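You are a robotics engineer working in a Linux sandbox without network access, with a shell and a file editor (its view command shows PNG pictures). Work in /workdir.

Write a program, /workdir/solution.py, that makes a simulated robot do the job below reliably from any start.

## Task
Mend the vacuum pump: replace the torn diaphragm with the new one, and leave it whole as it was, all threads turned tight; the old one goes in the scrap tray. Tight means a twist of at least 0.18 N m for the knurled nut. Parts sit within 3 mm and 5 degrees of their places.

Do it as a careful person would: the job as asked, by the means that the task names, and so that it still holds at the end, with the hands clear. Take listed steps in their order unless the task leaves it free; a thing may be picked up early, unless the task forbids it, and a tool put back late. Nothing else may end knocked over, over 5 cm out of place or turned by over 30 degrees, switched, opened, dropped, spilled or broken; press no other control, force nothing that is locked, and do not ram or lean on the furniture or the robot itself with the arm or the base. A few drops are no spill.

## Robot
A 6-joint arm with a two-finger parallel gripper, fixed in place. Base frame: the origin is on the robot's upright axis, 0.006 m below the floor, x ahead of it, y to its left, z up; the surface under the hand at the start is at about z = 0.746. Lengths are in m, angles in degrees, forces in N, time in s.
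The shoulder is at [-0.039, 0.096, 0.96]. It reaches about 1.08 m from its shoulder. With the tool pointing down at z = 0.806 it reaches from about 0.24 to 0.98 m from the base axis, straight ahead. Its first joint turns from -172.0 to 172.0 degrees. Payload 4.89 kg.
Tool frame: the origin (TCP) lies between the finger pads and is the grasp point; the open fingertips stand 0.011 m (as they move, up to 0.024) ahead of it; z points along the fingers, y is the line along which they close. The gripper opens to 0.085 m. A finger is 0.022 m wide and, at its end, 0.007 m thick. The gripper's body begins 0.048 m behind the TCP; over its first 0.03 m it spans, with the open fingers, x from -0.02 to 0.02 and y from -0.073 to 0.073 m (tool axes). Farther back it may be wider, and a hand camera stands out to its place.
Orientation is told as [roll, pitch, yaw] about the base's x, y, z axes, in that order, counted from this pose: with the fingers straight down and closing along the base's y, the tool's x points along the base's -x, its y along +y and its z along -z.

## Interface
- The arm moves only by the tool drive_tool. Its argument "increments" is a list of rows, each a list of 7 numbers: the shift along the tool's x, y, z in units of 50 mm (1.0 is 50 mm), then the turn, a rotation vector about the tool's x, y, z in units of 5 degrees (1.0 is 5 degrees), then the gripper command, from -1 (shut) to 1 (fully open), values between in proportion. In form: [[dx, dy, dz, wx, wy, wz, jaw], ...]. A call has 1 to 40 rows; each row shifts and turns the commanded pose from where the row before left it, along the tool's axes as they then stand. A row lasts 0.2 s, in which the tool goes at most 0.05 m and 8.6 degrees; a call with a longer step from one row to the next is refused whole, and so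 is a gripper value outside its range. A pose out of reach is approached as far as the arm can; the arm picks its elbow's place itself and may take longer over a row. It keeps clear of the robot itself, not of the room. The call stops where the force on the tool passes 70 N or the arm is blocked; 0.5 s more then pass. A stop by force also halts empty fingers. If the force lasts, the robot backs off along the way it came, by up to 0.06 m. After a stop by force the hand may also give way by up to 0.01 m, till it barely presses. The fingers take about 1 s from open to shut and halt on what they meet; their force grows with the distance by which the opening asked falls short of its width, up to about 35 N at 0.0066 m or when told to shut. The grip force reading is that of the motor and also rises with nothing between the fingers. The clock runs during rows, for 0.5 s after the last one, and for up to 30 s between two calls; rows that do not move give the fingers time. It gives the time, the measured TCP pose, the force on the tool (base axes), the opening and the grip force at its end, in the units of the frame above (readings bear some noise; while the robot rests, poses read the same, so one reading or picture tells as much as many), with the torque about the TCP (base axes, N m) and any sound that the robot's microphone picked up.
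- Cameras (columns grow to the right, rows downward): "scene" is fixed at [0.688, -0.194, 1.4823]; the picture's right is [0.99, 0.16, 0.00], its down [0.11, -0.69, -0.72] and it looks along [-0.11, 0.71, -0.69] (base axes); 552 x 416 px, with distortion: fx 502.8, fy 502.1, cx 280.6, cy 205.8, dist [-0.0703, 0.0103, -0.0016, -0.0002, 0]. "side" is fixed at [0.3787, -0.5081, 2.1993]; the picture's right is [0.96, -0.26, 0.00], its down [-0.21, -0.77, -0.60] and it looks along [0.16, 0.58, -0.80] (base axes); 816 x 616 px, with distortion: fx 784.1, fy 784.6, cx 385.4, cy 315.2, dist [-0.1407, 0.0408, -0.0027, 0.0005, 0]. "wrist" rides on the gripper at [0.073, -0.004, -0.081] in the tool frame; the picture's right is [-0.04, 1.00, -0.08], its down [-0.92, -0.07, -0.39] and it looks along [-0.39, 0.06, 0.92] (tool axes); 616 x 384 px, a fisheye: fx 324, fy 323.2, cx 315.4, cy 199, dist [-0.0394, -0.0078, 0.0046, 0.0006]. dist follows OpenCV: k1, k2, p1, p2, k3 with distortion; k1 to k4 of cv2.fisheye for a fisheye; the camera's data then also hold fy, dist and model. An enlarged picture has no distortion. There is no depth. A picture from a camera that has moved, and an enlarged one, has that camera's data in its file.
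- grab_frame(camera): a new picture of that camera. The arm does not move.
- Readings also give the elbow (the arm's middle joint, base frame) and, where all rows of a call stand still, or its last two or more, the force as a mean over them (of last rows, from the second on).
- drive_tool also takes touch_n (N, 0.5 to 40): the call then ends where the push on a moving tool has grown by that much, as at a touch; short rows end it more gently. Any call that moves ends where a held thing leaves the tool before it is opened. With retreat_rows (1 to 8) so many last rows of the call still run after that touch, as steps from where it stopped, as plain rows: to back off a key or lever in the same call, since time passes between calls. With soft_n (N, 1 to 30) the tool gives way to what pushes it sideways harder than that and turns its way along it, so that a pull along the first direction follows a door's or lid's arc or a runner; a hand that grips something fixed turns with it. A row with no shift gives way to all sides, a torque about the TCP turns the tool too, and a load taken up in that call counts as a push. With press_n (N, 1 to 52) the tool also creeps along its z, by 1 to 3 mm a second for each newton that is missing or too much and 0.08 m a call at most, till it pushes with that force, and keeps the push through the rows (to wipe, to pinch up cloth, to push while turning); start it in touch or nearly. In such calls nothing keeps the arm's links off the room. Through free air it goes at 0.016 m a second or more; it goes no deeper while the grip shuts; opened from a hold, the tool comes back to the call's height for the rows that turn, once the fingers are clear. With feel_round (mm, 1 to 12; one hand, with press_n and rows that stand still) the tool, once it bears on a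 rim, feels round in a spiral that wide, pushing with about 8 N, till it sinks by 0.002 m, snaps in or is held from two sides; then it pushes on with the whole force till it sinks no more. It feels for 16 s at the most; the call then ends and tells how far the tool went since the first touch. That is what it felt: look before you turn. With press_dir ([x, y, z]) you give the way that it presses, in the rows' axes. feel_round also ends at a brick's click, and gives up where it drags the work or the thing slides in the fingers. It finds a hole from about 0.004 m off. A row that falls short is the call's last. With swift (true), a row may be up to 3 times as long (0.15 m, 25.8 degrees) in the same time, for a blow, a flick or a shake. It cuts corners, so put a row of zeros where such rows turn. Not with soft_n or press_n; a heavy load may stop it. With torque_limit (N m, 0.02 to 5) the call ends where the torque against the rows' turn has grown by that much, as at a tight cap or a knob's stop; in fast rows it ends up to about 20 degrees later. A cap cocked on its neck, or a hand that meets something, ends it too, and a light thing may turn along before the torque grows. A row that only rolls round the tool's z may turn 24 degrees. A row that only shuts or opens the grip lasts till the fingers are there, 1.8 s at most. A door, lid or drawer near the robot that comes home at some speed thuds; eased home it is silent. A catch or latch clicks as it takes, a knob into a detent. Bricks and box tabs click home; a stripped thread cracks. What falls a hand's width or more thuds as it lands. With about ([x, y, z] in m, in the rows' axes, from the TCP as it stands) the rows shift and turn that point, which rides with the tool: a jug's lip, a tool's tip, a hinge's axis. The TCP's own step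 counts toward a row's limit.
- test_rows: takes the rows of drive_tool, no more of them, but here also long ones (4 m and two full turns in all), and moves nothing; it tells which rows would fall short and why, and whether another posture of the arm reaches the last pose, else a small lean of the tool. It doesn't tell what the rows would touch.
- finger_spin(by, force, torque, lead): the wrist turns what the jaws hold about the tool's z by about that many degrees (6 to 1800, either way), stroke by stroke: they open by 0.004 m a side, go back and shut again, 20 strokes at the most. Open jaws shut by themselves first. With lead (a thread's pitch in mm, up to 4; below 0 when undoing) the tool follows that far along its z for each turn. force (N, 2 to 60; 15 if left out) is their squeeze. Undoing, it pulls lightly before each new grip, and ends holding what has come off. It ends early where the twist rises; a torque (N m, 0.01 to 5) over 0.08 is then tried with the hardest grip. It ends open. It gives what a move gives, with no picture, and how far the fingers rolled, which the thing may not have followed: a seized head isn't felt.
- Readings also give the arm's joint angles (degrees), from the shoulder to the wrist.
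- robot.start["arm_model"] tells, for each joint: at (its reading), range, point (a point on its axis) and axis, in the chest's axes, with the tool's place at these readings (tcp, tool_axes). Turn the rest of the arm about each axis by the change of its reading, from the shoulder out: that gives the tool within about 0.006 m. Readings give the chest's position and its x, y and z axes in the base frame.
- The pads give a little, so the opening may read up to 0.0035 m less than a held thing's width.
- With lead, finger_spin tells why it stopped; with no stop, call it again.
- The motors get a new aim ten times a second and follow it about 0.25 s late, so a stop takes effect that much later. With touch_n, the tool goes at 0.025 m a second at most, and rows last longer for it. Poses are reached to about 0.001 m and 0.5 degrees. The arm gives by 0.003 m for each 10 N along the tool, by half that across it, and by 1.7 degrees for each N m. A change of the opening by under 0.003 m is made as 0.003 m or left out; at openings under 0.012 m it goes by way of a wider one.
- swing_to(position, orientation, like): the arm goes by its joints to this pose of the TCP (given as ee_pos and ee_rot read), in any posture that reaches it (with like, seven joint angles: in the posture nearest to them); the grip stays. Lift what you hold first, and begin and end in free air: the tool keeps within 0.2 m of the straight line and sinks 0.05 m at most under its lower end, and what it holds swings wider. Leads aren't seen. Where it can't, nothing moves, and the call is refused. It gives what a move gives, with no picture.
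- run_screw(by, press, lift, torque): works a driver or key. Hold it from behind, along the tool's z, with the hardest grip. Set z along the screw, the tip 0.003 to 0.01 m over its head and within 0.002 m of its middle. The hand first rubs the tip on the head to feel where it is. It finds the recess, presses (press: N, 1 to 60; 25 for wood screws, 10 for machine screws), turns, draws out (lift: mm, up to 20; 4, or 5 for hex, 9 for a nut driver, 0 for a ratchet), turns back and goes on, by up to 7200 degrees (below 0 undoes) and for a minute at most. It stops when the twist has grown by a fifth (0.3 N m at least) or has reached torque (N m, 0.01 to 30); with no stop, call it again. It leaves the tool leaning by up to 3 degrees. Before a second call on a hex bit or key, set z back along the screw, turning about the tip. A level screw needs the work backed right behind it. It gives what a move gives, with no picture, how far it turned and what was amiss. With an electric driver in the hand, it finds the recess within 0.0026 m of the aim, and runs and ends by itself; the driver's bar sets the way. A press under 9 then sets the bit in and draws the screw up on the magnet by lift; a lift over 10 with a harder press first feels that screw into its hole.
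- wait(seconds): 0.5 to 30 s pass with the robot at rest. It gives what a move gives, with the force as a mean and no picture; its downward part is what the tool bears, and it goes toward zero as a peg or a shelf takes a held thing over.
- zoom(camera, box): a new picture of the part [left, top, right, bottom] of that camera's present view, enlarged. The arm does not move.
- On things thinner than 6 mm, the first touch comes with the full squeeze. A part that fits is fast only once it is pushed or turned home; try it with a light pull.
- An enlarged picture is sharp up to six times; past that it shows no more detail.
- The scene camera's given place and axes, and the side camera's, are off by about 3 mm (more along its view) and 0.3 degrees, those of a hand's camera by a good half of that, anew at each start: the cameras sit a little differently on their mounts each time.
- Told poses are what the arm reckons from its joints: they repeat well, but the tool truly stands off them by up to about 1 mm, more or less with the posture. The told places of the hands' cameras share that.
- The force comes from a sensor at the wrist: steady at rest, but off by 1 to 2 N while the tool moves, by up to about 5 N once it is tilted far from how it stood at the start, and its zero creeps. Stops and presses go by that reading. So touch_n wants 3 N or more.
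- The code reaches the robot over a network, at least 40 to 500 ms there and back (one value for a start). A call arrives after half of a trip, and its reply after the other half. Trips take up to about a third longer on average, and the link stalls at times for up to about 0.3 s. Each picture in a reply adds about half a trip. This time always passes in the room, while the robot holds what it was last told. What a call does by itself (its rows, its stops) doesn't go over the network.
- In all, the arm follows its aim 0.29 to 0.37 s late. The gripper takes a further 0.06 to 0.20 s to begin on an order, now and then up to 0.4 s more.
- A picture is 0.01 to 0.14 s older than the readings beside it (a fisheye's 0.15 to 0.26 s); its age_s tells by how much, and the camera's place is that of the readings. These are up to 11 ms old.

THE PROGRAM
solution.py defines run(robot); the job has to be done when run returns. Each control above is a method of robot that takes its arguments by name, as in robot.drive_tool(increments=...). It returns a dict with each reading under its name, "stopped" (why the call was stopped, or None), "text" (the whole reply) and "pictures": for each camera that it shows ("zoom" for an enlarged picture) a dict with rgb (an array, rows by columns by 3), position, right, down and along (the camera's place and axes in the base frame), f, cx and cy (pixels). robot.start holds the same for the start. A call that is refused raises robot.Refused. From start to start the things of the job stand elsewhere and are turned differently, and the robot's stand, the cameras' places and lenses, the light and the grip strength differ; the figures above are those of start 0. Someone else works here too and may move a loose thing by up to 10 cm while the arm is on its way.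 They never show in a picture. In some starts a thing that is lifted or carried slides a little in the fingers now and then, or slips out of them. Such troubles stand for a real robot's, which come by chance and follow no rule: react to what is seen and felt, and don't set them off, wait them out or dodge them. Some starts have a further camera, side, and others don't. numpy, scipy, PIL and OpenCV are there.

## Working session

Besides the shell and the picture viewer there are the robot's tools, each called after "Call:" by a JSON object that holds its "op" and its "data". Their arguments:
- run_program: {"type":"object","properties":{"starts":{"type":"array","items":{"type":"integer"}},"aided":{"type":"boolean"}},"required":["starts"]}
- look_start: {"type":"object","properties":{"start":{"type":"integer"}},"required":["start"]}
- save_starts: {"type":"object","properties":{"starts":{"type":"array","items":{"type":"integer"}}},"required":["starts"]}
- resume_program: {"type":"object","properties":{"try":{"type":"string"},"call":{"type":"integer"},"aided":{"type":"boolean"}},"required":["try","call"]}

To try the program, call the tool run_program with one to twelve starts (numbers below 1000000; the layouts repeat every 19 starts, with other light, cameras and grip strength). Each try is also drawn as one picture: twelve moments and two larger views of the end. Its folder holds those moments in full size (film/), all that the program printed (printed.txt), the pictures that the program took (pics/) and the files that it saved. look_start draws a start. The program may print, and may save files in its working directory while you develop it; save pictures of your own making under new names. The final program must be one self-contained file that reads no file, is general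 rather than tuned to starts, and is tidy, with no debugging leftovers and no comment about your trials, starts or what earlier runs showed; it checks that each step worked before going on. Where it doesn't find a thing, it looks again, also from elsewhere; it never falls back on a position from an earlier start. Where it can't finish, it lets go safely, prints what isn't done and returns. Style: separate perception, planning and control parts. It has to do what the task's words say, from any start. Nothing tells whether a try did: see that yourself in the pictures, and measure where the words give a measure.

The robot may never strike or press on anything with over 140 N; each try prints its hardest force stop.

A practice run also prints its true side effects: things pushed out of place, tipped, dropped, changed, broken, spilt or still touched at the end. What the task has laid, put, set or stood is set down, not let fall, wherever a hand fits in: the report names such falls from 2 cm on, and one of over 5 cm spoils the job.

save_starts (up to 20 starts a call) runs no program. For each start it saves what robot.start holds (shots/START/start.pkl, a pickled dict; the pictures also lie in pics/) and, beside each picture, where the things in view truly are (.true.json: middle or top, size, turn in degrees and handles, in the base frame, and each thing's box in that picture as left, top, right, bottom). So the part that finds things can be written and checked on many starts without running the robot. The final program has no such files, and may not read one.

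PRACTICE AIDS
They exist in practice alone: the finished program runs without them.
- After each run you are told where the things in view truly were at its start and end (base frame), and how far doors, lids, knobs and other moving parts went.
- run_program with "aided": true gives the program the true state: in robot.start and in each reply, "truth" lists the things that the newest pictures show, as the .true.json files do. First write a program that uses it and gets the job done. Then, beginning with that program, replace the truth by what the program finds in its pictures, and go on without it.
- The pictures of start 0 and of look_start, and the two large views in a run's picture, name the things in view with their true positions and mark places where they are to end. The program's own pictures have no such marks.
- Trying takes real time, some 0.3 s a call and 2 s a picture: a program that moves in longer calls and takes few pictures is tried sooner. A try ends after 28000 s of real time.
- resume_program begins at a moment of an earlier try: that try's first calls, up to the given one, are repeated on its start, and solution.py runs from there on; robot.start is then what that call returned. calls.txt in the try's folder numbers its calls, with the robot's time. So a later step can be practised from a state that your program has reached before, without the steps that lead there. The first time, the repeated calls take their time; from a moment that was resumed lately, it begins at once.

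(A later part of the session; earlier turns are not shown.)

```bash
cd /workdir && cat src/5_planning.py src/6_control.py
```

```text
# ======================================================================================
# Planning
# ======================================================================================

CARRY_HEIGHT = 0.17         # over the bench, with a load clear of the pump
SURVEY_HEIGHT = 0.345       # over the bench, with the fingers clear of the cards that stand on it
UPRIGHT = 40.0              # a part that leans more has to be turned over
GRIP_Z = 9.5                # the fingertips' height over an upright part's foot
GRIP_WIDTHS = {NUT: 24.5, HEAD: 52.0, DIAPHRAGM: 14.0}
TURN_FROM, TURN_TO = -28.0, 60.0    # the hand's tilt before and after it turns a part over


@dataclass(frozen=True, eq=False)
class Grasp:
    pose: Pose
    width: float

    @property
    def opening(self):
        return opening_for(self.width)


def opening_for(width):
    return 1.15 * width + 0.012


def righting(direction):
    """The least turn that brings a direction upright."""
    return Rotation.align_vectors([UP], [direction])[0].as_matrix()


def turning_grip(body):
    """For a fallen part: the point to grip, its width there, and the side to bring up next."""
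    x, y, z = body.pose.axes.T
    if body.shape is NUT:
        return body.at(0, 0, 16.5), 24.5 * body.scale, z
    if body.shape is DIAPHRAGM:
        return body.at(0, 0, 3.5), 40 * body.scale, z
    if abs(x[2]) > 0.7:
        return body.at(20 * np.sign(x[2]), 0, 16), 52 * body.scale, z
    return body.at(20, 0, 12), (24 if abs(y[2]) > 0.7 else 52) * body.scale, x


def pinch(tips, width, axes):
    return Grasp(Pose(tips - tip_reach(width) * axes[:, 2], axes), width)


def turning_grasp(body, yaw, tilt=0.0):
    point, width, _ = turning_grip(body)
    axes = hand_down(yaw) @ turn(Y, tilt)
    return pinch(point + 4.5 * MM * axes[:, 2], width, axes)


def turning_yaws(body):
    """The hand's yaws at which the side to bring up faces the camera's side."""
    side = turning_grip(body)[2]
    return range(0, 360, 15) if abs(side[2]) > 0.97 else [heading(-side)]


def grasps(body):
    """The ways to take a part from above."""
    if body.tilt > UPRIGHT:
        return [turning_grasp(body, yaw + back) for yaw in turning_yaws(body) for back in (0, 180)]
    lean = righting(body.pose.axes[:, 2]).T if body.tilt > 5 else np.eye(3)
    yaws = (body.yaw, body.yaw + 180) if body.shape is HEAD else range(0, 360, 15)
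    return [pinch(body.at(0, 0, GRIP_Z), GRIP_WIDTHS[body.shape] * body.scale, lean @ hand_down(yaw))
            for yaw in yaws]


def release_pose(load, axes, spot):
    """The hand's pose, with these axes, at which its load rests on the spot."""
    return load.lying(axes @ load.pose.axes, spot).pose @ load.pose.inverse()


def upright_releases(load, spot, yaw):
    """The hand's poses that stand its load on the spot; the pump head is also turned to yaw."""
    axes = righting(POINTING_DOWN @ load.pose.axes[:, 2]) @ POINTING_DOWN
    yaws = [yaw - heading(axes @ load.pose.axes[:, 0])] if load.shape is HEAD else range(0, 360, 15)
    return [release_pose(load, turn(UP, yaw) @ axes, spot) for yaw in yaws]


class Planner:
    """Finds room on the bench for the hand and for the parts that it sets down."""

    def __init__(self, bench):
        self.bench, self.centre = bench, bench.pump.position
        self.along, across = bench.pump.pose.axes.T[:2]
        self.away = across * np.sign(across @ self.centre)
        self.facing = heading(self.away)    # the yaw that keeps the camera on the robot's side

    def depth(self, point):
        """How far a point lies behind the pump, as the robot sees it."""
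        return (point - self.centre) @ self.away

    def clearance(self, pose, opening, part):
        hand = hand_body(pose, opening)
        return min(min(body.distance(hand.outline).min(), hand.distance(body.outline).min())
                   for body in self.bench.bodies(part))

    def merit(self, pose, opening, part):
        """Room for the hand counts first, then keeping its camera away from the back of the bench."""
        turned = abs(wrap(tool_yaw(pose) - self.facing + 5))
        return (min(self.clearance(pose, opening, part), 0.012)
                - 0.002 * turned / 90 - 0.02 * (turned > 110))

    def best_grasp(self, part, body):
        return max(grasps(body), key=lambda grasp: self.merit(grasp.pose, grasp.opening, part))

    def best_release(self, part, poses, opening):
        return max(poses, key=lambda pose: self.merit(pose, opening, part))

    def route_height(self, *ends):
        """Cards stand along the back of the bench; places among them are reached from above."""
        far = any(self.depth(end) > 0.13 and apart(end, self.centre) > 0.23 for end in ends)
        return self.bench.z + (SURVEY_HEIGHT if far else CARRY_HEIGHT)

    def lookout(self, point):
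        """A pose high over a point, kept off the wall and the robot."""
        point = point - max(self.depth(point) - 0.2, 0) * self.away
        point = point * np.clip(length(point[:2]), 0.38, 0.88) / length(point[:2])
        return Pose(at_height(point, self.bench.z + SURVEY_HEIGHT), hand_down(self.facing))

    def free_spots(self, part):
        """Places between the pump and the robot where a part can be set down, the best first."""
        spots = self.bench.bare_spots
        level = spots + 0.003 * UP
        room = np.min([self.bench.bare_reach, *(body.distance(level) for body in self.bench.bodies(part))], axis=0)
        handy = self.centre - 0.13 * self.away
        cost = length(spots - handy) + 10 * np.maximum(part.home.radius + 0.035 - room, 0)
        usable = ((room > part.home.radius + 0.005) & (self.depth(spots) < -0.08)
                  & (length(spots[:, :2]) > 0.33))
        chosen = []
        while usable.any() and len(chosen) < 8:
            chosen.append(spots[usable][cost[usable].argmin()])
            usable &= length(spots - chosen[-1]) > 0.05
        return chosen

    def turning_room(self, part, spot, yaw):
        """The hand's clearance while it tilts over a spot; it must tilt across the arm's plane."""
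        if abs(abs(wrap(yaw - heading(spot))) - 90) > 20 or self.depth(spot) > -0.07:
            return -1.0
        return min(self.clearance(Pose(at_height(spot, self.bench.z + 0.025),
                                       hand_down(yaw) @ turn(Y, tilt)), 0.06, part)
                   for tilt in (TURN_FROM, TURN_TO))

    def turning_places(self, part):
        """Spots and yaws with room to turn a part over, the roomiest first."""
        places = [(spot, heading(spot) + side) for spot in self.free_spots(part) for side in (-90, 90)]
        return sorted(places, key=lambda place: -min(self.turning_room(part, *place), 0.04))


# ======================================================================================
# Control
# ======================================================================================

WIDEST = 0.085
BRISK, SLOW, GENTLE = 0.035, 0.004, 0.0016      # metres in one row
SWING = 8.0                                     # degrees in one row
STILL = np.zeros(6)
PITCH = 1.0                 # of the studs' thread, in millimetres
TIGHT, TIGHTENING = 0.18, 0.3   # the twist that counts as tight and the one aimed at, in N m


class Hand:
    """Moves the gripper by steps from where it reads, and keeps track of what it holds."""

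    def __init__(self, robot):
        self.robot, self.reading = robot, robot.start
        self.gap = self.opening     # the opening asked for
        self.load = None            # the body held, in the tool's frame
        self.load_width = 0.0

    @property
    def pose(self):
        turned = Rotation.from_euler("xyz", self.reading["ee_rot"], degrees=True).as_matrix()
        return Pose(np.array(self.reading["ee_pos"], float), turned @ POINTING_DOWN)

    @property
    def opening(self):
        return self.reading["opening"]

    @property
    def stop(self):
        return self.reading["stopped"] or ""

    @property
    def carried(self):
        return self.load.moved(self.pose @ self.load.pose)

    def drive(self, steps, **limits):
        """Run the steps until one is stopped."""
        jaw = float(np.clip(2 * self.gap / WIDEST - 1, -1, 1))
        rows = [[*map(float, step), jaw] for step in steps]
        for first in range(0, len(rows), 40):
            self.reading = self.robot.drive_tool(increments=rows[first:first + 40], **limits)
            if self.load and (self.opening < 0.4 * self.load_width or "left the tool" in self.stop):
                body, self.load = self.carried, None
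                raise Dropped(body)
            if self.stop:
                break

    def spin_to(self, goal):
        """The turn about the upright that reaches a pose and keeps the wrist within its range."""
        swing = wrap(heading(goal.position) - heading(self.pose.position))
        wrist = self.reading["joint angles"][-1] + swing
        return wrist - wrap(wrist - (tool_yaw(goal) - tool_yaw(self.pose)))

    def steps_to(self, goal, stride):
        start, spin = self.pose, self.spin_to(goal)
        shift = goal.position - start.position
        lean = turn_vector((turn(UP, spin) @ start.axes).T @ goal.axes)
        count = int(max(length(shift) / stride, (abs(spin) + length(lean)) / SWING)) + 1
        poses = [Pose(start.position + share * shift,
                      turn(UP, share * spin) @ start.axes @ turn(lean, share))
                 for share in np.linspace(0, 1, count + 1)]
        steps = [before.inverse() @ after for before, after in zip(poses, poses[1:])]
        return [[*step.position / 0.05, *turn_vector(step.axes) / 5] for step in steps]

    def move(self, goal, stride=BRISK):
        """Go straight through free air and come to rest."""
        self.drive([*self.steps_to(goal, stride), STILL, STILL])
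        if self.stop:
            raise Mishap(f"the arm was stopped ({self.stop})")

    def rise(self, height, stride=BRISK):
        self.move(self.pose.shifted(height * UP), stride)

    def travel(self, goal, height):
        """Go to a pose; unless it is close by, up to the height first, then over and down."""
        if apart(goal.position, self.pose.position) > 0.025 or misfit(self.pose, goal)[1] > 10:
            if self.pose.position[2] < height - 0.005:
                self.move(self.pose.at_height(height))
            if goal.position[2] < height - 0.005:
                self.move(goal.at_height(height))
        self.move(goal)

    def settle(self, goal):
        """Take out what is left of the way to a pose."""
        for _ in range(4):
            off, askew = misfit(self.pose, goal)
            if apart(self.pose.position, goal.position) < 0.45 * MM and off < 1.5 * MM and askew < 0.6:
                return
            self.move(goal)
        if misfit(self.pose, goal)[0] > 3 * MM:
            raise Mishap("the arm does not reach there")

    def feel_down(self, z, force=4.0, stride=GENTLE):
        """Go straight down to a height; tells whether something was met, twice over, on the way."""
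        met = np.inf
        for _ in range(6):
            self.drive(self.steps_to(self.pose.at_height(z), stride), touch_n=force)
            if not self.stop or met - self.pose.position[2] < 0.7 * MM:
                break
            met, stride = self.pose.position[2], GENTLE
        return bool(self.stop)

    def feel_in(self):
        """Feel round for the hole or the stud under the load, and push the load on."""
        self.drive([STILL] * 3, press_n=10, feel_round=3)

    def open(self, gap):
        if self.load or abs(gap - self.opening) > 3 * MM:
            self.gap, self.load = gap, None
            self.drive([STILL])

    def grip(self, body, width):
        self.gap = 0.0
        self.drive([STILL])
        if not width - 5 * MM < self.opening < width + 3 * MM:
            raise Mishap("the fingers did not close on it")
        self.load, self.load_width = body.moved(self.pose.inverse() @ body.pose), width

    def spin(self, stud, direction, torque):
        """Centre the hand on a stud and give its nut a run of strokes, on (1) or off (-1)."""
        self.settle(Pose(at_height(stud, self.pose.position[2]), hand_down(tool_yaw(self.pose))))
        self.reading = self.robot.finger_spin(by=1800 * direction, lead=PITCH * direction,
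                                              force=25, torque=torque)
        self.gap, self.load = self.opening, None

    def unscrew(self, stud):
        """Turn a nut until it comes off in the fingers."""
        for _ in range(7):
            self.spin(stud, -1, 1.0)
            if "come off" in self.stop:
                return
        raise Mishap("it does not come off its thread")

    def screw_on(self, stud):
        """Turn a nut until the twist has risen."""
        for _ in range(6):
            self.spin(stud, 1, TIGHTENING)
            if "torque asked" in self.stop:
                return
        raise Mishap("it does not run down its thread")

    def proof_twist(self):
        """Twist the nut between the fingers; returns the torque it stood and how far it gave."""
        gap, self.gap = self.gap, 0.0
        self.drive([STILL])
        yaw, idle = tool_yaw(self.pose), self.reading["torque"][2]
        self.drive([[0, 0, 0, 0, 0, 0.3]] * 40, torque_limit=TIGHTENING - 0.05)
        result = idle - self.reading["torque"][2], wrap(yaw - tool_yaw(self.pose)), self.stop
        self.open(gap)
        return result
```

```bash
cd /workdir && cat src/1_geometry.py src/2_shapes.py
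```

```text
"""Mend the vacuum pump: nuts off, head off, swap the diaphragm, head on, nuts tight.

Geometry    poses, simple solids and the shapes of the parts and of the hand
Perception  finds those shapes in pictures by their edges and colours
Planning    chooses resting places, grasps and routes
Control     moves the hand, feels for contact and turns threads
Job         the steps of the repair, each one checked before the next

Lengths are in metres and angles in degrees; shapes are drawn in millimetres.
"""
from copy import copy
from dataclasses import dataclass, replace
from functools import cached_property
from itertools import chain, product
from typing import NamedTuple

import cv2
import numpy as np
from scipy import ndimage
from scipy.spatial.transform import Rotation


class Trouble(Exception):
    """A step that could not be done."""


class Mishap(Trouble):
    """Something went wrong that a new look and another attempt may put right."""


class Dropped(Mishap):
    def __init__(self, body):
        super().__init__("it slipped out of the fingers")
        self.body = body


# ======================================================================================
# Geometry
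# ======================================================================================

MM = 0.001
SKIN = 0.1                  # a solid hides only what lies behind more than this much of it
X, Y, UP = np.eye(3)
POINTING_DOWN = np.diag([-1.0, 1.0, -1.0])


def length(vectors):
    return np.linalg.norm(vectors, axis=-1)


def unit(vectors):
    return vectors / np.maximum(length(vectors), 1e-12)[..., None]


def turn(axis, degrees=1.0):
    return Rotation.from_rotvec(np.multiply(axis, degrees), degrees=True).as_matrix()


def turn_vector(axes):
    return Rotation.from_matrix(axes).as_rotvec(degrees=True)


def heading(vector):
    return np.degrees(np.arctan2(vector[1], vector[0]))


def wrap(degrees):
    return (degrees + 180.0) % 360.0 - 180.0


def at_height(point, z):
    return np.array([point[0], point[1], z])


def apart(a, b):
    """Level distance between two points."""
    return float(length(a[:2] - b[:2]))


def grid(centre, radius, spacing):
    """Level points that cover a square round centre, the nearest first."""
    count = int(round(radius / spacing))
    steps = spacing * np.arange(-count, count + 1)
    return sorted((centre + x * X + y * Y for x, y in product(steps, steps)),
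                  key=lambda point: apart(point, centre))


def hand_down(yaw):
    return turn(UP, yaw) @ POINTING_DOWN


def tool_yaw(pose):
    return heading(pose.axes[:, 1]) - 90.0


def misfit(pose, other):
    """The distance and the angle between two poses."""
    return length(pose.position - other.position), length(turn_vector(pose.axes.T @ other.axes))


@dataclass(frozen=True, eq=False)
class Pose:
    position: np.ndarray
    axes: np.ndarray

    def __matmul__(self, other):
        return Pose(self.apply(other.position), self.axes @ other.axes)

    def apply(self, points):
        return np.asarray(points) @ self.axes.T + self.position

    def local(self, points):
        return (points - self.position) @ self.axes

    def inverse(self):
        return Pose(-self.position @ self.axes, self.axes.T)

    def shifted(self, offset):
        return Pose(self.position + offset, self.axes)

    def at_height(self, z):
        return Pose(at_height(self.position, z), self.axes)


class Box:
    def __init__(self, x, y, z):
        self.spans = np.array([sorted(x), sorted(y), sorted(z)], float)

    def distance(self, points):
        beyond = np.maximum(self.spans[:, 0] - points, points - self.spans[:, 1])
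        return length(np.maximum(beyond, 0)) + np.minimum(beyond.max(axis=-1), 0)

    def blocks(self, points, sights):
        enter, leave = crossing(points, sights, self.spans[:, 0] + SKIN, self.spans[:, 1] - SKIN)
        return np.maximum(enter.max(axis=1), 0) < np.minimum(leave.min(axis=1), 1)

    def edges(self, eye):
        corners = np.array(list(product(*self.spans)))
        return [line(corners[i], corners[i + bit])
                for i in range(8) for bit in (1, 2, 4) if not i & bit]


class Cylinder:
    def __init__(self, foot, top, radius):
        self.foot, self.top, self.radius = np.array(foot, float), np.array(top, float), radius
        self.axis, self.height = unit(self.top - self.foot), length(self.top - self.foot)

    def distance(self, points):
        along = (points - self.foot) @ self.axis
        radial = length(points - self.foot - along[..., None] * self.axis) - self.radius
        axial = np.maximum(-along, along - self.height)
        return (np.hypot(np.maximum(radial, 0), np.maximum(axial, 0))
                + np.minimum(np.maximum(radial, axial), 0))

    def blocks(self, points, sights):
        along, climb = (points - self.foot) @ self.axis, sights @ self.axis
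        enter, leave = crossing(along, climb, SKIN, self.height - SKIN)
        out, way = points - self.foot - np.outer(along, self.axis), sights - np.outer(climb, self.axis)
        speed = np.maximum(length(way), 1e-9)
        nearest = -(out * way).sum(axis=1) / speed ** 2
        room = (self.radius - SKIN) ** 2 - length(out + nearest[:, None] * way) ** 2
        half = np.sqrt(np.maximum(room, 0)) / speed
        return (np.maximum(np.maximum(enter, nearest - half), 0)
                < np.minimum(np.minimum(leave, nearest + half), 1))

    def edges(self, eye):
        found = [ring(end, self.radius, self.axis) for end in (self.foot, self.top)]
        across = np.cross(self.axis, eye - self.foot)
        if length(across) > 2 * self.radius:
            front = self.radius / length(across)
            for side in (-1, 1):
                rim = self.radius * (side * np.sqrt(1 - front ** 2) * unit(across)
                                     + front * np.cross(unit(across), self.axis))
                found.append(line(self.foot + rim, self.top + rim))
        return found


def crossing(start, way, low, high):
    """The multiples of way at which a ray from start enters and leaves the span."""
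    way = np.where(np.abs(way) < 1e-9, 1e-9, way)
    return np.sort([(low - start) / way, (high - start) / way], axis=0)


def line(start, end):
    """Points along an edge, and the edge's direction at each."""
    count = int(np.clip(length(end - start), 3, 50))
    share = (np.arange(count)[:, None] + 0.5) / count
    return start + share * (end - start), np.tile(unit(end - start), (count, 1))


def ring(centre, radius, axis=UP):
    """Points round a circular edge, and the edge's direction at each."""
    angles = np.linspace(0, 2 * np.pi, int(np.clip(7 * radius, 29, 97)), endpoint=False)[:, None]
    first = unit(np.cross(Y, axis))
    outward = np.cos(angles) * first + np.sin(angles) * np.cross(axis, first)
    return np.asarray(centre) + radius * outward, np.cross(axis, outward)


def post(x, y, z, radius):
    return Cylinder((x, y, z[0]), (x, y, z[1]), radius)


@dataclass(frozen=True, eq=False)
class Shape:
    solids: tuple
    marks: tuple = ()       # edges within faces: bores and grooves

    @cached_property
    def outline(self):
        return self.edges(np.zeros(3))[0]

    def distance(self, points):
        return np.min([solid.distance(points) for solid in self.solids], axis=0)

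    def blocks(self, points, eye):
        return np.any([solid.blocks(points, eye - points) for solid in self.solids], axis=0)

    def edges(self, eye):
        curves = [curve for solid in self.solids for curve in solid.edges(eye)] + list(self.marks)
        return tuple(np.vstack(column) for column in zip(*curves))


@dataclass(frozen=True, eq=False)
class Body:
    shape: Shape
    pose: Pose
    scale: float = MM       # metres for each unit of the shape

    def at(self, x, y, z):
        return self.pose.apply(self.scale * np.array([x, y, z]))

    def local(self, points):
        return self.pose.local(points) / self.scale

    def distance(self, points):
        return self.scale * self.shape.distance(self.local(points))

    def hides(self, points, eye):
        return self.shape.blocks(self.local(points), self.local(eye))

    def moved(self, pose):
        return replace(self, pose=pose)

    def shifted(self, offset):
        return self.moved(self.pose.shifted(offset))

    def lying(self, axes, spot):
        """The body turned to these axes and resting on a level top, its middle over spot."""
        turned = self.moved(Pose(np.zeros(3), axes))
        return turned.shifted(spot - at_height(turned.middle, turned.outline[:, 2].min()))

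    def carrying(self, shape, x=0.0, y=0.0, z=0.0):
        return Body(shape, Pose(self.at(x, y, z), self.pose.axes), self.scale)

    @property
    def position(self):
        return self.pose.position

    @property
    def outline(self):
        return self.pose.apply(self.scale * self.shape.outline)

    @property
    def middle(self):
        return self.at(0, 0, self.shape.outline[:, 2].max() / 2)

    @property
    def radius(self):
        return float(length(self.outline - self.middle).max())

    @property
    def yaw(self):
        return heading(self.pose.axes[:, 0])

    @property
    def tilt(self):
        return np.degrees(np.arccos(np.clip(self.pose.axes[2, 2], -1, 1)))


# The pump's own frame: on the bench under the diaphragm, x from the motor to the hose barbs.
STUDS = ((-34.0, 0.0), (34.0, 8.0))
SEAT_Z, DECK_Z, TOP_Z, STUD_Z = 50.0, 57.0, 81.0, 92.0
TRAY_FLOOR, TRAY_RIM = 4.0, 23.0

CASTINGS = (Box((-125, 75), (-45, 45), (0, 3)), Box((-45, 45), (-26, 26), (11, DECK_Z)),
            Cylinder((-101, 0, 33), (-45, 0, 33), 18))
PUMP = Shape(
    (*CASTINGS, *(post(x, y, (DECK_Z, STUD_Z), 2.3) for x, y in STUDS)),
    (ring((0, 0, DECK_Z), 21.5),))
WHOLE_PUMP = Shape(
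    (*CASTINGS, Box((-45, 45), (-26, 26), (DECK_Z, TOP_Z)),
     *(post(x, y, (TOP_Z + 11, TOP_Z + 22), 12.25) for x, y in STUDS)))
HEAD = Shape(
    (Box((-45, 45), (-26, 26), (0, 24)),
     *(Cylinder((44, y, 12), (61, y, 12), 3.0) for y in (-13, 13))),
    tuple(ring((x, y, z), 3.6) for x, y in STUDS for z in (0, 24)))
NUT = Shape(
    (post(0, 0, (0, 12), 7.5), post(0, 0, (11, 22), 12.25)),
    tuple(ring((0, 0, z), 3.8) for z in (0, 22)))
DIAPHRAGM = Shape(
    (post(0, 0, (0, 6.8), 20), post(0, 0, (5, 19.3), 7)),
    (ring((0, 0, 6.8), 17),))


def tip_reach(opening):
    """How far the fingertips stand ahead of the TCP."""
    return 0.024 - 0.013 * (max(opening - 0.010, 0) / 0.075) ** 2


def hand_body(pose, opening):
    """Palm, wrist, camera, fingers and knuckles."""
    gap, tip = opening / MM / 2, tip_reach(opening) / MM
    solids = [Box((-20, 20), (-45 - 0.7 * gap, 45 + 0.7 * gap), (-80, -48)),
              post(0, 0, (-170, -78), 45), post(0, 0, (-300, -170), 62),
              Box((35, 105), (-25, 25), (-125, -85))]
    for side in (-1, 1):
        solids += [Box((-11.5, 11.5), (side * gap, side * (gap + 8)), (tip - 39, tip)),
                   Box((-9, 9), (side * gap, side * (gap + 15)), (tip - 39, tip - 6)),
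                   Box((-20, 20), (side * gap, side * (gap + 36)), (-50, tip - 36))]
    return Body(Shape(tuple(solids)), pose)
```

```bash
cd /workdir && cat src/3_vision.py src/4_finders.py
```

```text
# ======================================================================================
# Perception
# ======================================================================================

BENCH_Z = 0.746             # the bench's rough height, until it has been measured
LIKELY, CERTAIN = 0.55, 0.7     # values of Fit.support


class Fit(NamedTuple):
    """A body laid onto pictures."""

    merit: float            # ranks it among its rivals
    body: Body
    support: float = 0.0    # the share of its edges that the pictures confirm


def strongest(fits):
    return max(fits, key=lambda fit: fit.merit)


def distinct(fits, spacing):
    """The fits in order of merit, without those within spacing of a better one."""
    kept = []
    for fit in sorted(fits, key=lambda fit: -fit.merit)[:300]:
        if all(apart(fit.body.middle, other.body.middle) >= spacing for other in kept):
            kept.append(fit)
    return kept


class View:
    """A picture, its camera, and the hand and its load where they may hide part of it."""

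    def __init__(self, picture, correction=None, hand=()):
        self.rgb = picture["rgb"].astype(np.float32)
        axes = np.column_stack([picture[name] for name in ("right", "down", "along")])
        self.camera = Pose(np.asarray(picture["position"], float),
                           Rotation.from_matrix(axes).as_matrix())
        if correction is not None:
            self.camera = self.camera @ correction
        self.focal = np.array([picture["f"], picture.get("fy", picture["f"])])
        self.centre = np.array([picture["cx"], picture["cy"]])
        self.distortion = picture.get("dist")
        self.fisheye = picture.get("model") == "fisheye"
        self.size = np.array(self.rgb.shape[1::-1])
        self.hand = hand

    def project(self, points, camera=None):
        local = (camera or self.camera).local(np.asarray(points))
        if self.fisheye:
            angle = np.minimum(np.arctan2(length(local[..., :2]), local[..., 2]), 1.5)
            bent = angle * np.polyval([*self.distortion[3::-1], 1], angle ** 2)
            return unit(local[..., :2]) * bent[..., None] * self.focal + self.centre
        flat = local[..., :2] / np.maximum(local[..., 2:], 1e-4)
        if self.distortion is not None:
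            k1, k2, p1, p2, k3 = self.distortion
            x, y = np.clip(flat[..., 0], -1, 1), np.clip(flat[..., 1], -1, 1)
            r2 = x * x + y * y
            flat = flat * np.polyval([k3, k2, k1, 1], r2)[..., None] + np.stack(
                [2 * p1 * x * y + p2 * (r2 + 2 * x * x), p1 * (r2 + 2 * y * y) + 2 * p2 * x * y], -1)
        return flat * self.focal + self.centre

    def shows(self, pixels, margin=2):
        inside = np.all((pixels >= margin) & (pixels <= self.size - 1 - margin), axis=-1)
        if self.fisheye:
            inside &= length(pixels - self.size / 2) < 0.47 * self.size[0]
        return inside

    def pixel_size(self, points):
        return length(points - self.camera.position) / self.focal[0]

    @cached_property
    def slopes(self):
        smooth = cv2.GaussianBlur(self.rgb, (0, 0), 0.9)
        return [cv2.Sobel(smooth, cv2.CV_32F, *order, scale=1 / 8) for order in ((1, 0), (0, 1))]

    @cached_property
    def grain(self):
        """The slope that noise and texture alone give."""
        return max(0.3, float(np.median(np.hypot(*map(length, self.slopes))[::3, ::3])))

    @cached_property
    def cover(self):
        """For each pixel, the distance from which the hand hides things."""
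        cover = np.full(self.rgb.shape[:2], 9.0, np.float32)
        for hand in self.hand:
            for solid in hand.shape.solids:
                rim = replace(hand, shape=Shape((solid,))).outline
                rim = rim[self.camera.local(rim)[:, 2] > 0.015]
                if len(rim) > 2:
                    outline = cv2.convexHull(np.round(self.project(rim)).astype(np.int32))
                    patch = cv2.fillConvexPoly(np.zeros(cover.shape, np.uint8), outline, 1) > 0
                    cover[patch] = np.minimum(cover[patch], length(rim - self.camera.position).min())
        return cv2.erode(cover, np.ones((5, 5), np.uint8))

    def without(self, bodies):
        """The same view with the edges of known bodies blanked out."""
        view = copy(self)
        view.cover = self.cover.copy()
        for body in bodies:
            points, ways = self.visible_edges(body, bodies)
            ends = [self.project(body.pose.apply(body.scale * (points + side * ways)))
                    for side in (-2, 2)]
            width = int(1.6 * MM / self.pixel_size(body.middle)) + 2
            cv2.polylines(view.cover, list(np.stack(ends, 1).clip(-9999, 9999).round().astype(np.int32)),
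                          False, 0.0, width)
        return view

    def sees(self, points, camera=None):
        """Which points are in the picture and not covered."""
        pixels = self.project(points, camera)
        clear = sample(self.cover, pixels) > length(points - self.camera.position)
        return self.shows(pixels) & clear

    def visible_edges(self, body, others=()):
        """The body's edge points and directions, in its own frame, that can be seen."""
        eye = self.camera.position
        points, ways = body.shape.edges(body.local(eye))
        world = body.pose.apply(body.scale * points)
        keep = ~np.any([other.hides(world, eye) for other in (body, *others)], axis=0)
        return points[keep], ways[keep]

    def nearest_edges(self, pixels, normals, reach):
        """Offsets along the normals to the best edge near each pixel, and whether there is one."""
        offsets = np.arange(-np.ceil(reach) - 1, np.ceil(reach) + 1.1, 0.5)
        probes = pixels[:, None] + offsets[:, None] * normals[:, None]
        right, down = (sample(slope, probes) for slope in self.slopes)
        nx, ny = normals[:, 0, None, None], normals[:, 1, None, None]
        across, along = length(right * nx + down * ny), length(down * nx - right * ny)
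        before, here, after = across[:, :-2], across[:, 1:-1], across[:, 2:]
        peaks = (here >= before) & (here > after) & (here > 2.5 * self.grain)
        peaks &= here > 1.3 * along[:, 1:-1]
        merit = peaks * here / (here + 6 * self.grain) * np.exp(-(offsets[1:-1] / reach) ** 2)
        best = np.arange(len(pixels)), merit.argmax(axis=1)
        bend = np.minimum(before[best] - 2 * here[best] + after[best], -1e-6)
        found = merit[best] > 0
        return offsets[1:-1][best[1]] + found * 0.25 * (before[best] - after[best]) / bend, found


def sample(image, pixels):
    where = np.clip(pixels, -5, 5000).astype(np.float32)
    if where.ndim == 2:
        return sample(image, where[None])[0] if len(where) else image[0, :0]
    return cv2.remap(image, where, None, cv2.INTER_LINEAR, borderMode=cv2.BORDER_REPLICATE)


def fit_edges(views, arrange, spread, reach, others=(), remount=None):
    """Adjust values until the edges of the bodies arrange(values) lie on the pictures' edges.

    spread tells how far from zero each value may be expected, reach how far off the edges may
    be at first; remount(values), if given, corrects the cameras along the way.
    Returns the values and the fit of the first body, with the merit and support of them all.
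    """
    spread = np.asarray(spread, float)
    values = np.zeros(len(spread))

    def camera_of(view, at):
        return view.camera @ remount(at) if remount else view.camera

    def along_normals(at):
        bodies = arrange(at)
        return np.concatenate([
            (view.project(bodies[k].pose.apply(bodies[k].scale * points), camera_of(view, at))
             * normals).sum(axis=1) for view, k, points, normals in probes])

    for reach in [*np.geomspace(reach, 0.7 * MM, 5), 0.7 * MM]:
        bodies, probes, results = arrange(values), [], []
        for view, (k, body) in product(views, enumerate(bodies)):
            points, ways = view.visible_edges(body, [*bodies[:k], *bodies[k + 1:], *others])
            camera, world = camera_of(view, values), body.pose.apply(body.scale * points)
            seen = view.sees(world, camera)
            if seen.sum() < 8:
                continue
            pixels = view.project(world[seen], camera)
            ahead = view.project(world[seen] + 1e-4 * ways[seen] @ body.pose.axes.T, camera)
            normals = unit(ahead - pixels) @ [[0, 1], [-1, 0]]
            pixel = view.pixel_size(world[seen]).mean()
            window = max(reach / pixel, 1.5)
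            offsets, found = view.nearest_edges(pixels, normals, window)
            probes.append((view, k, points[seen], normals))
            results.append([offsets, found, np.full(len(found), window)])
        if not probes:
            return values, Fit(0.0, bodies[0])
        offsets, found, window = np.hstack(results)
        now = along_normals(values)
        slope = np.column_stack([(along_normals(values + 0.01 * step) - now) / 0.01
                                 for step in np.diag(spread)])
        change = np.zeros(len(spread))
        for _ in range(6):
            miss = (offsets - slope @ change) / (0.45 * window)
            weighted = slope.T * (found / (1 + miss ** 2) ** 2 / (0.7 * window) ** 2)
            change = np.linalg.solve(weighted @ slope + np.eye(len(spread)),
                                     weighted @ offsets - values / np.maximum(spread, 1e-12))
        values = values + change * spread
    confirmed = float(np.sum((found > 0) & (np.abs(miss) < 1.5)))
    return values, Fit(2 * confirmed - len(found), arrange(values)[0], confirmed / max(len(found), 100))


def nudged(body, values):
    """The body shifted by values[:3], turned by values[3:6] and grown by values[6]."""
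    pose = Pose(body.position + values[:3], turn(values[3:6]) @ body.pose.axes)
    return Body(body.shape, pose, body.scale * (1 + values[6]))


def refine(views, body, reach, others=(), rise=MM, lean=0.0, grow=0.0):
    """Fit a body that is roughly in place."""
    return fit_edges(views, lambda values: [nudged(body, values)],
                     [2 * reach, 2 * reach, rise, lean, lean, 5.0, grow], reach, others)[1]


class Plan:
    """A picture redrawn as seen from straight above, true to scale at one height."""

    def __init__(self, view, centre, radius, cell):
        self.view, self.centre, self.cell = view, np.asarray(centre, float), cell
        self.half = int(np.ceil(radius / cell))
        steps = np.arange(-self.half, self.half + 1) * cell
        self.points = self.centre + steps[None, :, None] * X + steps[:, None, None] * Y
        blur = max(0.3, 0.45 * cell / view.pixel_size(self.centre))
        self.rgb = sample(cv2.GaussianBlur(view.rgb, (0, 0), blur), view.project(self.points))
        self.seen = view.sees(self.points)

    def cells(self, points):
        """Column and row at which points of any height appear."""
        eye = self.view.camera.position
        onto = eye + (points - eye) * ((self.centre[2] - eye[2]) / (points[..., 2:] - eye[2]))
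        return (onto - self.centre)[..., :2] / self.cell + self.half

    @cached_property
    def edge_ways(self):
        """Edge directions as doubled-angle vectors, of length near 1 on every clear edge."""
        right, down = (cv2.Sobel(self.rgb, cv2.CV_32F, *order) for order in ((1, 0), (0, 1)))
        power = (right ** 2 + down ** 2).sum(axis=2)
        floor = 8 * max(np.percentile(power[self.seen], 40), 10) if self.seen.any() else 1
        doubled = np.dstack([(right ** 2 - down ** 2).sum(axis=2), 2 * (right * down).sum(axis=2)])
        doubled *= (self.seen / (power + floor))[..., None]
        return cv2.GaussianBlur(doubled.astype(np.float32), (0, 0), 0.8)

    def match(self, body, radius, others=()):
        """Slide the body sideways to where its edges agree best with the picture's."""
        points, ways = self.view.visible_edges(body, others)
        if len(points) < 20:
            return Fit(0.0, body)
        world = body.pose.apply(body.scale * points)
        cells = self.cells(world)
        dx, dy = unit(self.cells(world + 1e-4 * ways @ body.pose.axes.T) - cells).T
        cells = np.round(cells).astype(int)
        low, span, slide = cells.min(axis=0), np.ptp(cells, axis=0) + 1, int(radius / self.cell) + 1
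        template = np.zeros((span[1], span[0], 2), np.float32)
        np.add.at(template, (cells[:, 1] - low[1], cells[:, 0] - low[0]),
                  np.column_stack([dy * dy - dx * dx, -2 * dx * dy]) / len(cells))
        window = cv2.warpAffine(self.edge_ways, np.column_stack([np.eye(2), slide - low]),
                                tuple(map(int, span + 2 * slide)), flags=cv2.INTER_NEAREST)
        _, merit, _, best = cv2.minMaxLoc(cv2.matchTemplate(window, template, cv2.TM_CCORR))
        shift = np.append(np.subtract(best, slide) * self.cell, 0)
        return Fit(merit, body.shifted(shift))

    def blobs(self, mask, thinnest):
        """The points of each patch of the mask that is at least so thick."""
        size = max(3, int(thinnest / self.cell) | 1)
        filled = ndimage.binary_fill_holes(mask & self.seen)
        solid = cv2.morphologyEx(filled.astype(np.uint8), cv2.MORPH_OPEN,
                                 cv2.getStructuringElement(cv2.MORPH_ELLIPSE, (size, size)))
        count, labels = cv2.connectedComponents(solid)
        return [self.points[labels == label] for label in range(1, count)]


def is_blue(rgb, ratio=1.5):
    return rgb[..., 2] + 5 > ratio * (rgb[..., 0] + 5)


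def is_red(rgb, ratio=1.65):
    return rgb[..., 0] + 5 > ratio * (rgb[..., 1] + 5)


def has_colour(view, body, colour):
    inner = body.middle + 0.7 * (body.outline - body.middle)
    inner = inner[view.sees(inner)]
    if len(inner) < 10:
        return False
    rgb = np.median(sample(view.rgb, view.project(inner)), axis=0)
    grey = not is_blue(rgb, 1.25) and not is_red(rgb)
    return {"blue": is_blue(rgb, 1.25), "brown": is_red(rgb, 1.15), "steel": grey,
            "black": rgb.mean() < 0.7 * np.percentile(view.rgb.mean(axis=2), 85)}[colour]


def match_pump(plan, guess, radius):
    """The best match of the whole pump near a guess, either way round and in any size."""
    return strongest(
        plan.match(Body(WHOLE_PUMP, Pose(guess.position, turn(UP, guess.yaw + back + yaw)),
                        size * MM), radius)
        for back, yaw, size in product((0, 180), (-6, -3, 0, 3, 6), (0.9, 0.95, 1, 1.05, 1.1)))


def pump_candidates(view):
    """Places within the arm's reach that look like the pump, the likeliest first."""
    ahead = np.array([0.3, 0.0, BENCH_Z])
    plan = Plan(view, ahead, 1.15, 3 * MM)
    spots = [spot for spot in grid(ahead, 0.9, 0.13)
             if 0.35 < length(spot[:2]) < 1.0 and view.shows(view.project(spot), 25)]
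    rough = [plan.match(Body(WHOLE_PUMP, Pose(spot, turn(UP, yaw))), 0.075)
             for spot in spots for yaw in range(0, 360, 10)]
    fine = [match_pump(plan, fit.body, 0.04) for fit in distinct(rough, 0.08)[:8]]
    return [fit.body for fit in distinct(fine, 0.12)]


def confirm_pump(view, guess):
    """The pump as an enlarged picture shows it near the guess, or None."""
    rough = match_pump(Plan(view, guess.middle, 0.25, 1.5 * MM), guess, 0.05)
    fit = refine([view], rough.body, 4 * MM, grow=0.03)
    return fit.body if fit.support > LIKELY else None


def fit_pump(views, guess):
    """Fit the assembled pump and the hand camera's mounting to pictures from several sides."""
    def arrange(values):
        pump = nudged(replace(guess, shape=PUMP), values)
        nuts = [pump.carrying(NUT, x, y, TOP_Z + slack)
                for (x, y), slack in zip(STUDS, values[7:9])]
        return [pump, pump.carrying(HEAD, z=DECK_Z), *nuts]

    def remount(values):
        return Pose(values[9:12], turn(values[12:15]))

    spread = [5 * MM, 5 * MM, 20 * MM, 0, 0, 3, 0.03, 2, 2, 2 * MM, 2 * MM, 3 * MM, 0.3, 0.3, 0.3]
    values, fit = fit_edges(views, arrange, spread, 5 * MM, remount=remount)
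    return fit, remount(values)


def gauge_pump(views, guess):
    """The pump and the camera's correction; the first picture leaves the guess's distance open."""
    sight = guess.position - views[0].camera.position
    fit, correction = max((fit_pump(views, nudged(guess, [*(share * sight), 0, 0, 0, share]))
                           for share in (-0.05, -0.025, 0, 0.025, 0.05)),
                          key=lambda result: result[0].merit)
    if fit.support < LIKELY:
        raise Mishap("its shape does not fit the pictures")
    return fit.body, correction


def tray_shape(wide, deep):
    x, y, wall = wide / 2, deep / 2, 4
    return Shape((Box((-x, x), (-y, y), (0, TRAY_FLOOR)),
                  *(Box((side * x, side * (x - wall)), (-y, y), (0, TRAY_RIM)) for side in (-1, 1)),
                  *(Box((-x, x), (side * y, side * (y - wall)), (0, TRAY_RIM)) for side in (-1, 1))))


def trays_in(view, centre, radius):
    """Red rectangles of a tray's size."""
    plan = Plan(view, centre + TRAY_RIM * MM * UP, radius, 2 * MM)
    rectangles = [cv2.minAreaRect((patch[:, :2] / MM).astype(np.float32))
                  for patch in plan.blobs(is_red(plan.rgb), 0.025)]
    return [Body(tray_shape(*sides), Pose(at_height(MM * np.array(middle), centre[2]), turn(UP, yaw)))
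            for middle, sides, yaw in rectangles if 65 < min(sides) and max(sides) < 165]


def blue_discs_in(view, pump, radius):
    """Blue patches of a diaphragm's size, other than the pump's blue plate."""
    plan = Plan(view, pump.at(0, 0, 7), radius, 2 * MM)
    disc = pump.carrying(DIAPHRAGM)
    return [disc.lying(np.eye(3), at_height(patch.mean(axis=0), pump.position[2]))
            for patch in plan.blobs(is_blue(plan.rgb), 0.018)
            if 0.026 < np.ptp(patch, axis=0).max() < 0.075
            and pump.distance(patch.mean(axis=0)) > 0.012]


def agreed(sightings, tolerance):
    """Bodies that two or more pictures put in one place; printed ones shift with the viewpoint."""
    def votes(body):
        return sum(any(apart(body.position, other.position) < tolerance for other in bodies)
                   for bodies in sightings)

    fits = [Fit(votes(body), body) for bodies in reversed(sightings) for body in bodies]
    return [fit.body for fit in distinct(fits, 2 * tolerance) if fit.merit > 1]


def bare_bench(view, centre):
    """Points of the bench that the picture shows empty, and how far the bare top reaches round each."""
    plan = Plan(view, centre, 0.4, 3 * MM)
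    shade = np.log(cv2.GaussianBlur(plan.rgb, (0, 0), 0.8) + 12)
    slope = np.hypot(*(length(cv2.Sobel(shade, cv2.CV_32F, *order, scale=1 / 8))
                       for order in ((1, 0), (0, 1))))
    labels, _ = ndimage.label(ndimage.binary_opening(plan.seen & (slope < 0.045), iterations=3))
    near = (labels > 0) & (length(plan.points - centre) < 0.22)
    if not near.any():
        raise Trouble("no bare bench is in view")
    smooth = labels == np.bincount(labels[near]).argmax()
    shaded = ndimage.binary_fill_holes(smooth) & (labels == 0) & (slope < 0.085) & plan.seen
    bare = smooth | shaded
    return plan.points[bare], plan.cell * ndimage.distance_transform_edt(bare)[bare]


@dataclass(eq=False)
class Part:
    name: str
    colour: str
    home: Body              # its place in the assembled pump
    body: Body              # where it was last seen, put or lost
    lost: bool = False
    tight: bool = False

    @property
    def over_home(self):
        return apart(self.body.middle, self.home.middle) < 2.5 * MM and self.body.tilt < 8

    @property
    def at_home(self):
        turned = self.body.shape is HEAD and abs(wrap(self.body.yaw - self.home.yaw)) > 4
        raised = self.body.position[2] - self.home.position[2] > 2 * MM
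        return self.over_home and self.body.tilt < 4 and not turned and not raised


class Bench:
    """What is known to be on the bench."""

    def __init__(self, pump):
        def fitted(name, colour, body):
            return Part(name, colour, body, body)

        self.pump, self.z = pump, pump.position[2]
        self.nuts = [fitted(f"{side} nut", "steel", pump.carrying(NUT, x, y, TOP_Z))
                     for side, (x, y) in zip(("motor-side", "hose-side"), STUDS)]
        self.head = fitted("pump head", "black", pump.carrying(HEAD, z=DECK_Z))
        self.torn = fitted("torn diaphragm", "brown", pump.carrying(DIAPHRAGM, z=SEAT_Z))
        self.new = Part("new diaphragm", "blue", self.torn.home, None)
        self.tray = None
        self.bare_spots, self.bare_reach = np.zeros((0, 3)), np.zeros(0)

    def bodies(self, but=None):
        parts = [part.body for part in (*self.nuts, self.head, self.torn, self.new)
                 if part is not but and not part.lost]
        return [body for body in (self.pump, self.tray, *parts) if body is not None]

    def floors(self, part, centre, radius):
        """The level tops round a point on which a part may lie, each a centre and a radius."""
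        floors = [(at_height(centre, self.z), radius)]
        if apart(centre, self.pump.position) < radius + 0.05:
            covered = part is not self.head and self.head.at_home
            floors.append((self.pump.at(0, 0, TOP_Z if covered else DECK_Z), 0.05))
        return floors

    def bears(self, part, body):
        """Whether a part could lie so: neither floating nor sunk into something."""
        over_bench = body.outline[:, 2].min() - self.z
        gap = min(other.distance(body.outline).min() for other in self.bodies(part))
        return over_bench > -3 * MM and gap > -10 * MM and (over_bench < 6 * MM or gap < 3 * MM)

    def in_tray(self, part):
        limits = self.tray.shape.outline.max(axis=0) - [12, 12, 0]
        return bool(np.all(np.abs(self.tray.local(part.body.middle)) < limits))


def attitudes(shape):
    """For each face on which a part can come to lie, its axes at every yaw that differs."""
    leans = {HEAD: [(Y, 0, 8), (Y, 180, 10), (Y, -90, 15), (X, 90, 10), (X, -90, 10)],
             NUT: [(Y, 0, 360), (Y, 180, 360), (Y, 90, 20)],
             DIAPHRAGM: [(Y, 0, 360), (Y, 180, 360), (Y, 138, 20), (Y, 25, 40), (Y, 90, 20)]}
    return [[turn(UP, yaw) @ turn(axis, lean) for yaw in range(0, 360, step)]
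            for axis, lean, step in leans[shape]]


class PartFinder:
    """Looks for one part in pictures of the same place taken from different sides."""

    def __init__(self, views, bench, part):
        self.bench, self.part, self.others = bench, part, bench.bodies(part)
        self.views = [view.without(self.others) for view in views]
        self.size = part.home.radius

    def plan(self, view, centre, radius):
        return Plan(view, centre, radius + 3 * self.size, max(self.size / 40, 0.8 * MM))

    def confirm(self, guess):
        """Fit a rough pose to all the pictures at once."""
        fit = refine(self.views, guess, 2 * MM, self.others, rise=4 * MM)
        leaning = refine(self.views, fit.body, 2 * MM, self.others, rise=4 * MM, lean=6.0)
        if leaning.support > fit.support + 0.1:
            fit = leaning
        coloured = any(has_colour(view, fit.body, self.part.colour) for view in self.views)
        return fit if coloured and self.bench.bears(self.part, fit.body) else Fit(-np.inf, fit.body)

    def near(self, guess):
        """The part, if it lies just as guessed or only a little to one side."""
        return strongest(
            self.confirm(self.plan(view, guess.middle, 0.02).match(guess, 0.02, self.others).body)
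            for view in self.views)

    def around(self, centre, radius):
        """The part's likely poses round a point, however it lies, the best first."""
        faces, spacing, body = attitudes(self.part.home.shape), 0.04 + self.size, self.part.home
        guesses = [body.shifted(rise * MM * UP) for rise in (0, 4, 8, 12)]
        for view, (floor, reach) in product(self.views, self.bench.floors(self.part, centre, radius)):
            plan = self.plan(view, floor + 0.012 * UP, reach)
            rough = [plan.match(body.lying(axes, spot), 0.6 * spacing)
                     for spot in grid(floor, reach, spacing) for axes in chain(*faces)]
            for place in distinct(rough, self.size)[:4]:
                spot = at_height(place.body.middle, floor[2])
                guesses += [strongest(plan.match(body.lying(axes, spot), self.size, self.others)
                                      for axes in face).body for face in faces]
        fits = distinct(map(self.confirm, guesses), self.size)
        return [fit for fit in fits if fit.support > LIKELY]


def fit_load(view, tool, load):
    """Where a held part sits now, in the tool's frame; it can slide and swing between the pads."""
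    def fit_from(start):
        def arrange(values):
            body = nudged(start, values)
            return [body.moved(tool @ body.pose)]

        return fit_edges([view], arrange, [3 * MM, MM, 1.5 * MM, 0.3, 3, 0.5, 0], 3 * MM)[1]

    fit = fit_from(load)
    if fit.support < CERTAIN:
        fit = strongest(fit_from(nudged(load, [x * MM, 0, z * MM, 0, swing, 0, 0]))
                        for x, z, swing in product((0, -5, 5), (0, 5), (0, -12, 12)))
    return fit.body.moved(tool.inverse() @ fit.body.pose) if fit.support > LIKELY else None


class Eyes:
    """Takes the pictures, and knows how the camera sits on the hand."""

    def __init__(self, robot, hand):
        self.robot, self.hand = robot, hand
        self.lenses = {name: View(picture) for name, picture in robot.start["pictures"].items()}
        self.fixed = sorted(set(self.lenses) - {"wrist"})
        self.mount = hand.pose.inverse() @ self.lenses["wrist"].camera
        self.correction = Pose(np.zeros(3), np.eye(3))

    def view(self, camera, picture):
        if camera in self.fixed:
            return View(picture)
        return View(picture, self.correction, [hand_body(self.hand.pose, self.hand.opening)])

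    def frame(self, camera="wrist"):
        return self.view(camera, self.robot.grab_frame(camera=camera)["pictures"][camera])

    def close_up(self, point, radius, camera="wrist"):
        lens = self.lenses[camera]
        place = lens.camera if camera in self.fixed else self.hand.pose @ self.mount
        half = lens.focal[0] * np.arctan(radius / length(point - place.position))
        half = min(half, lens.size.min() / 2 - 2)
        middle = np.clip(lens.project(point, place), half, lens.size - half)
        box = [int(edge) for edge in (*(middle - half), *(middle + half))]
        return self.view(camera, self.robot.zoom(camera=camera, box=box)["pictures"]["zoom"])

    def raise_camera(self, rise):
        """Take the hand camera to sit that much farther back from the fingertips."""
        self.correction = self.correction.shifted(-rise * self.mount.axes[2])
```

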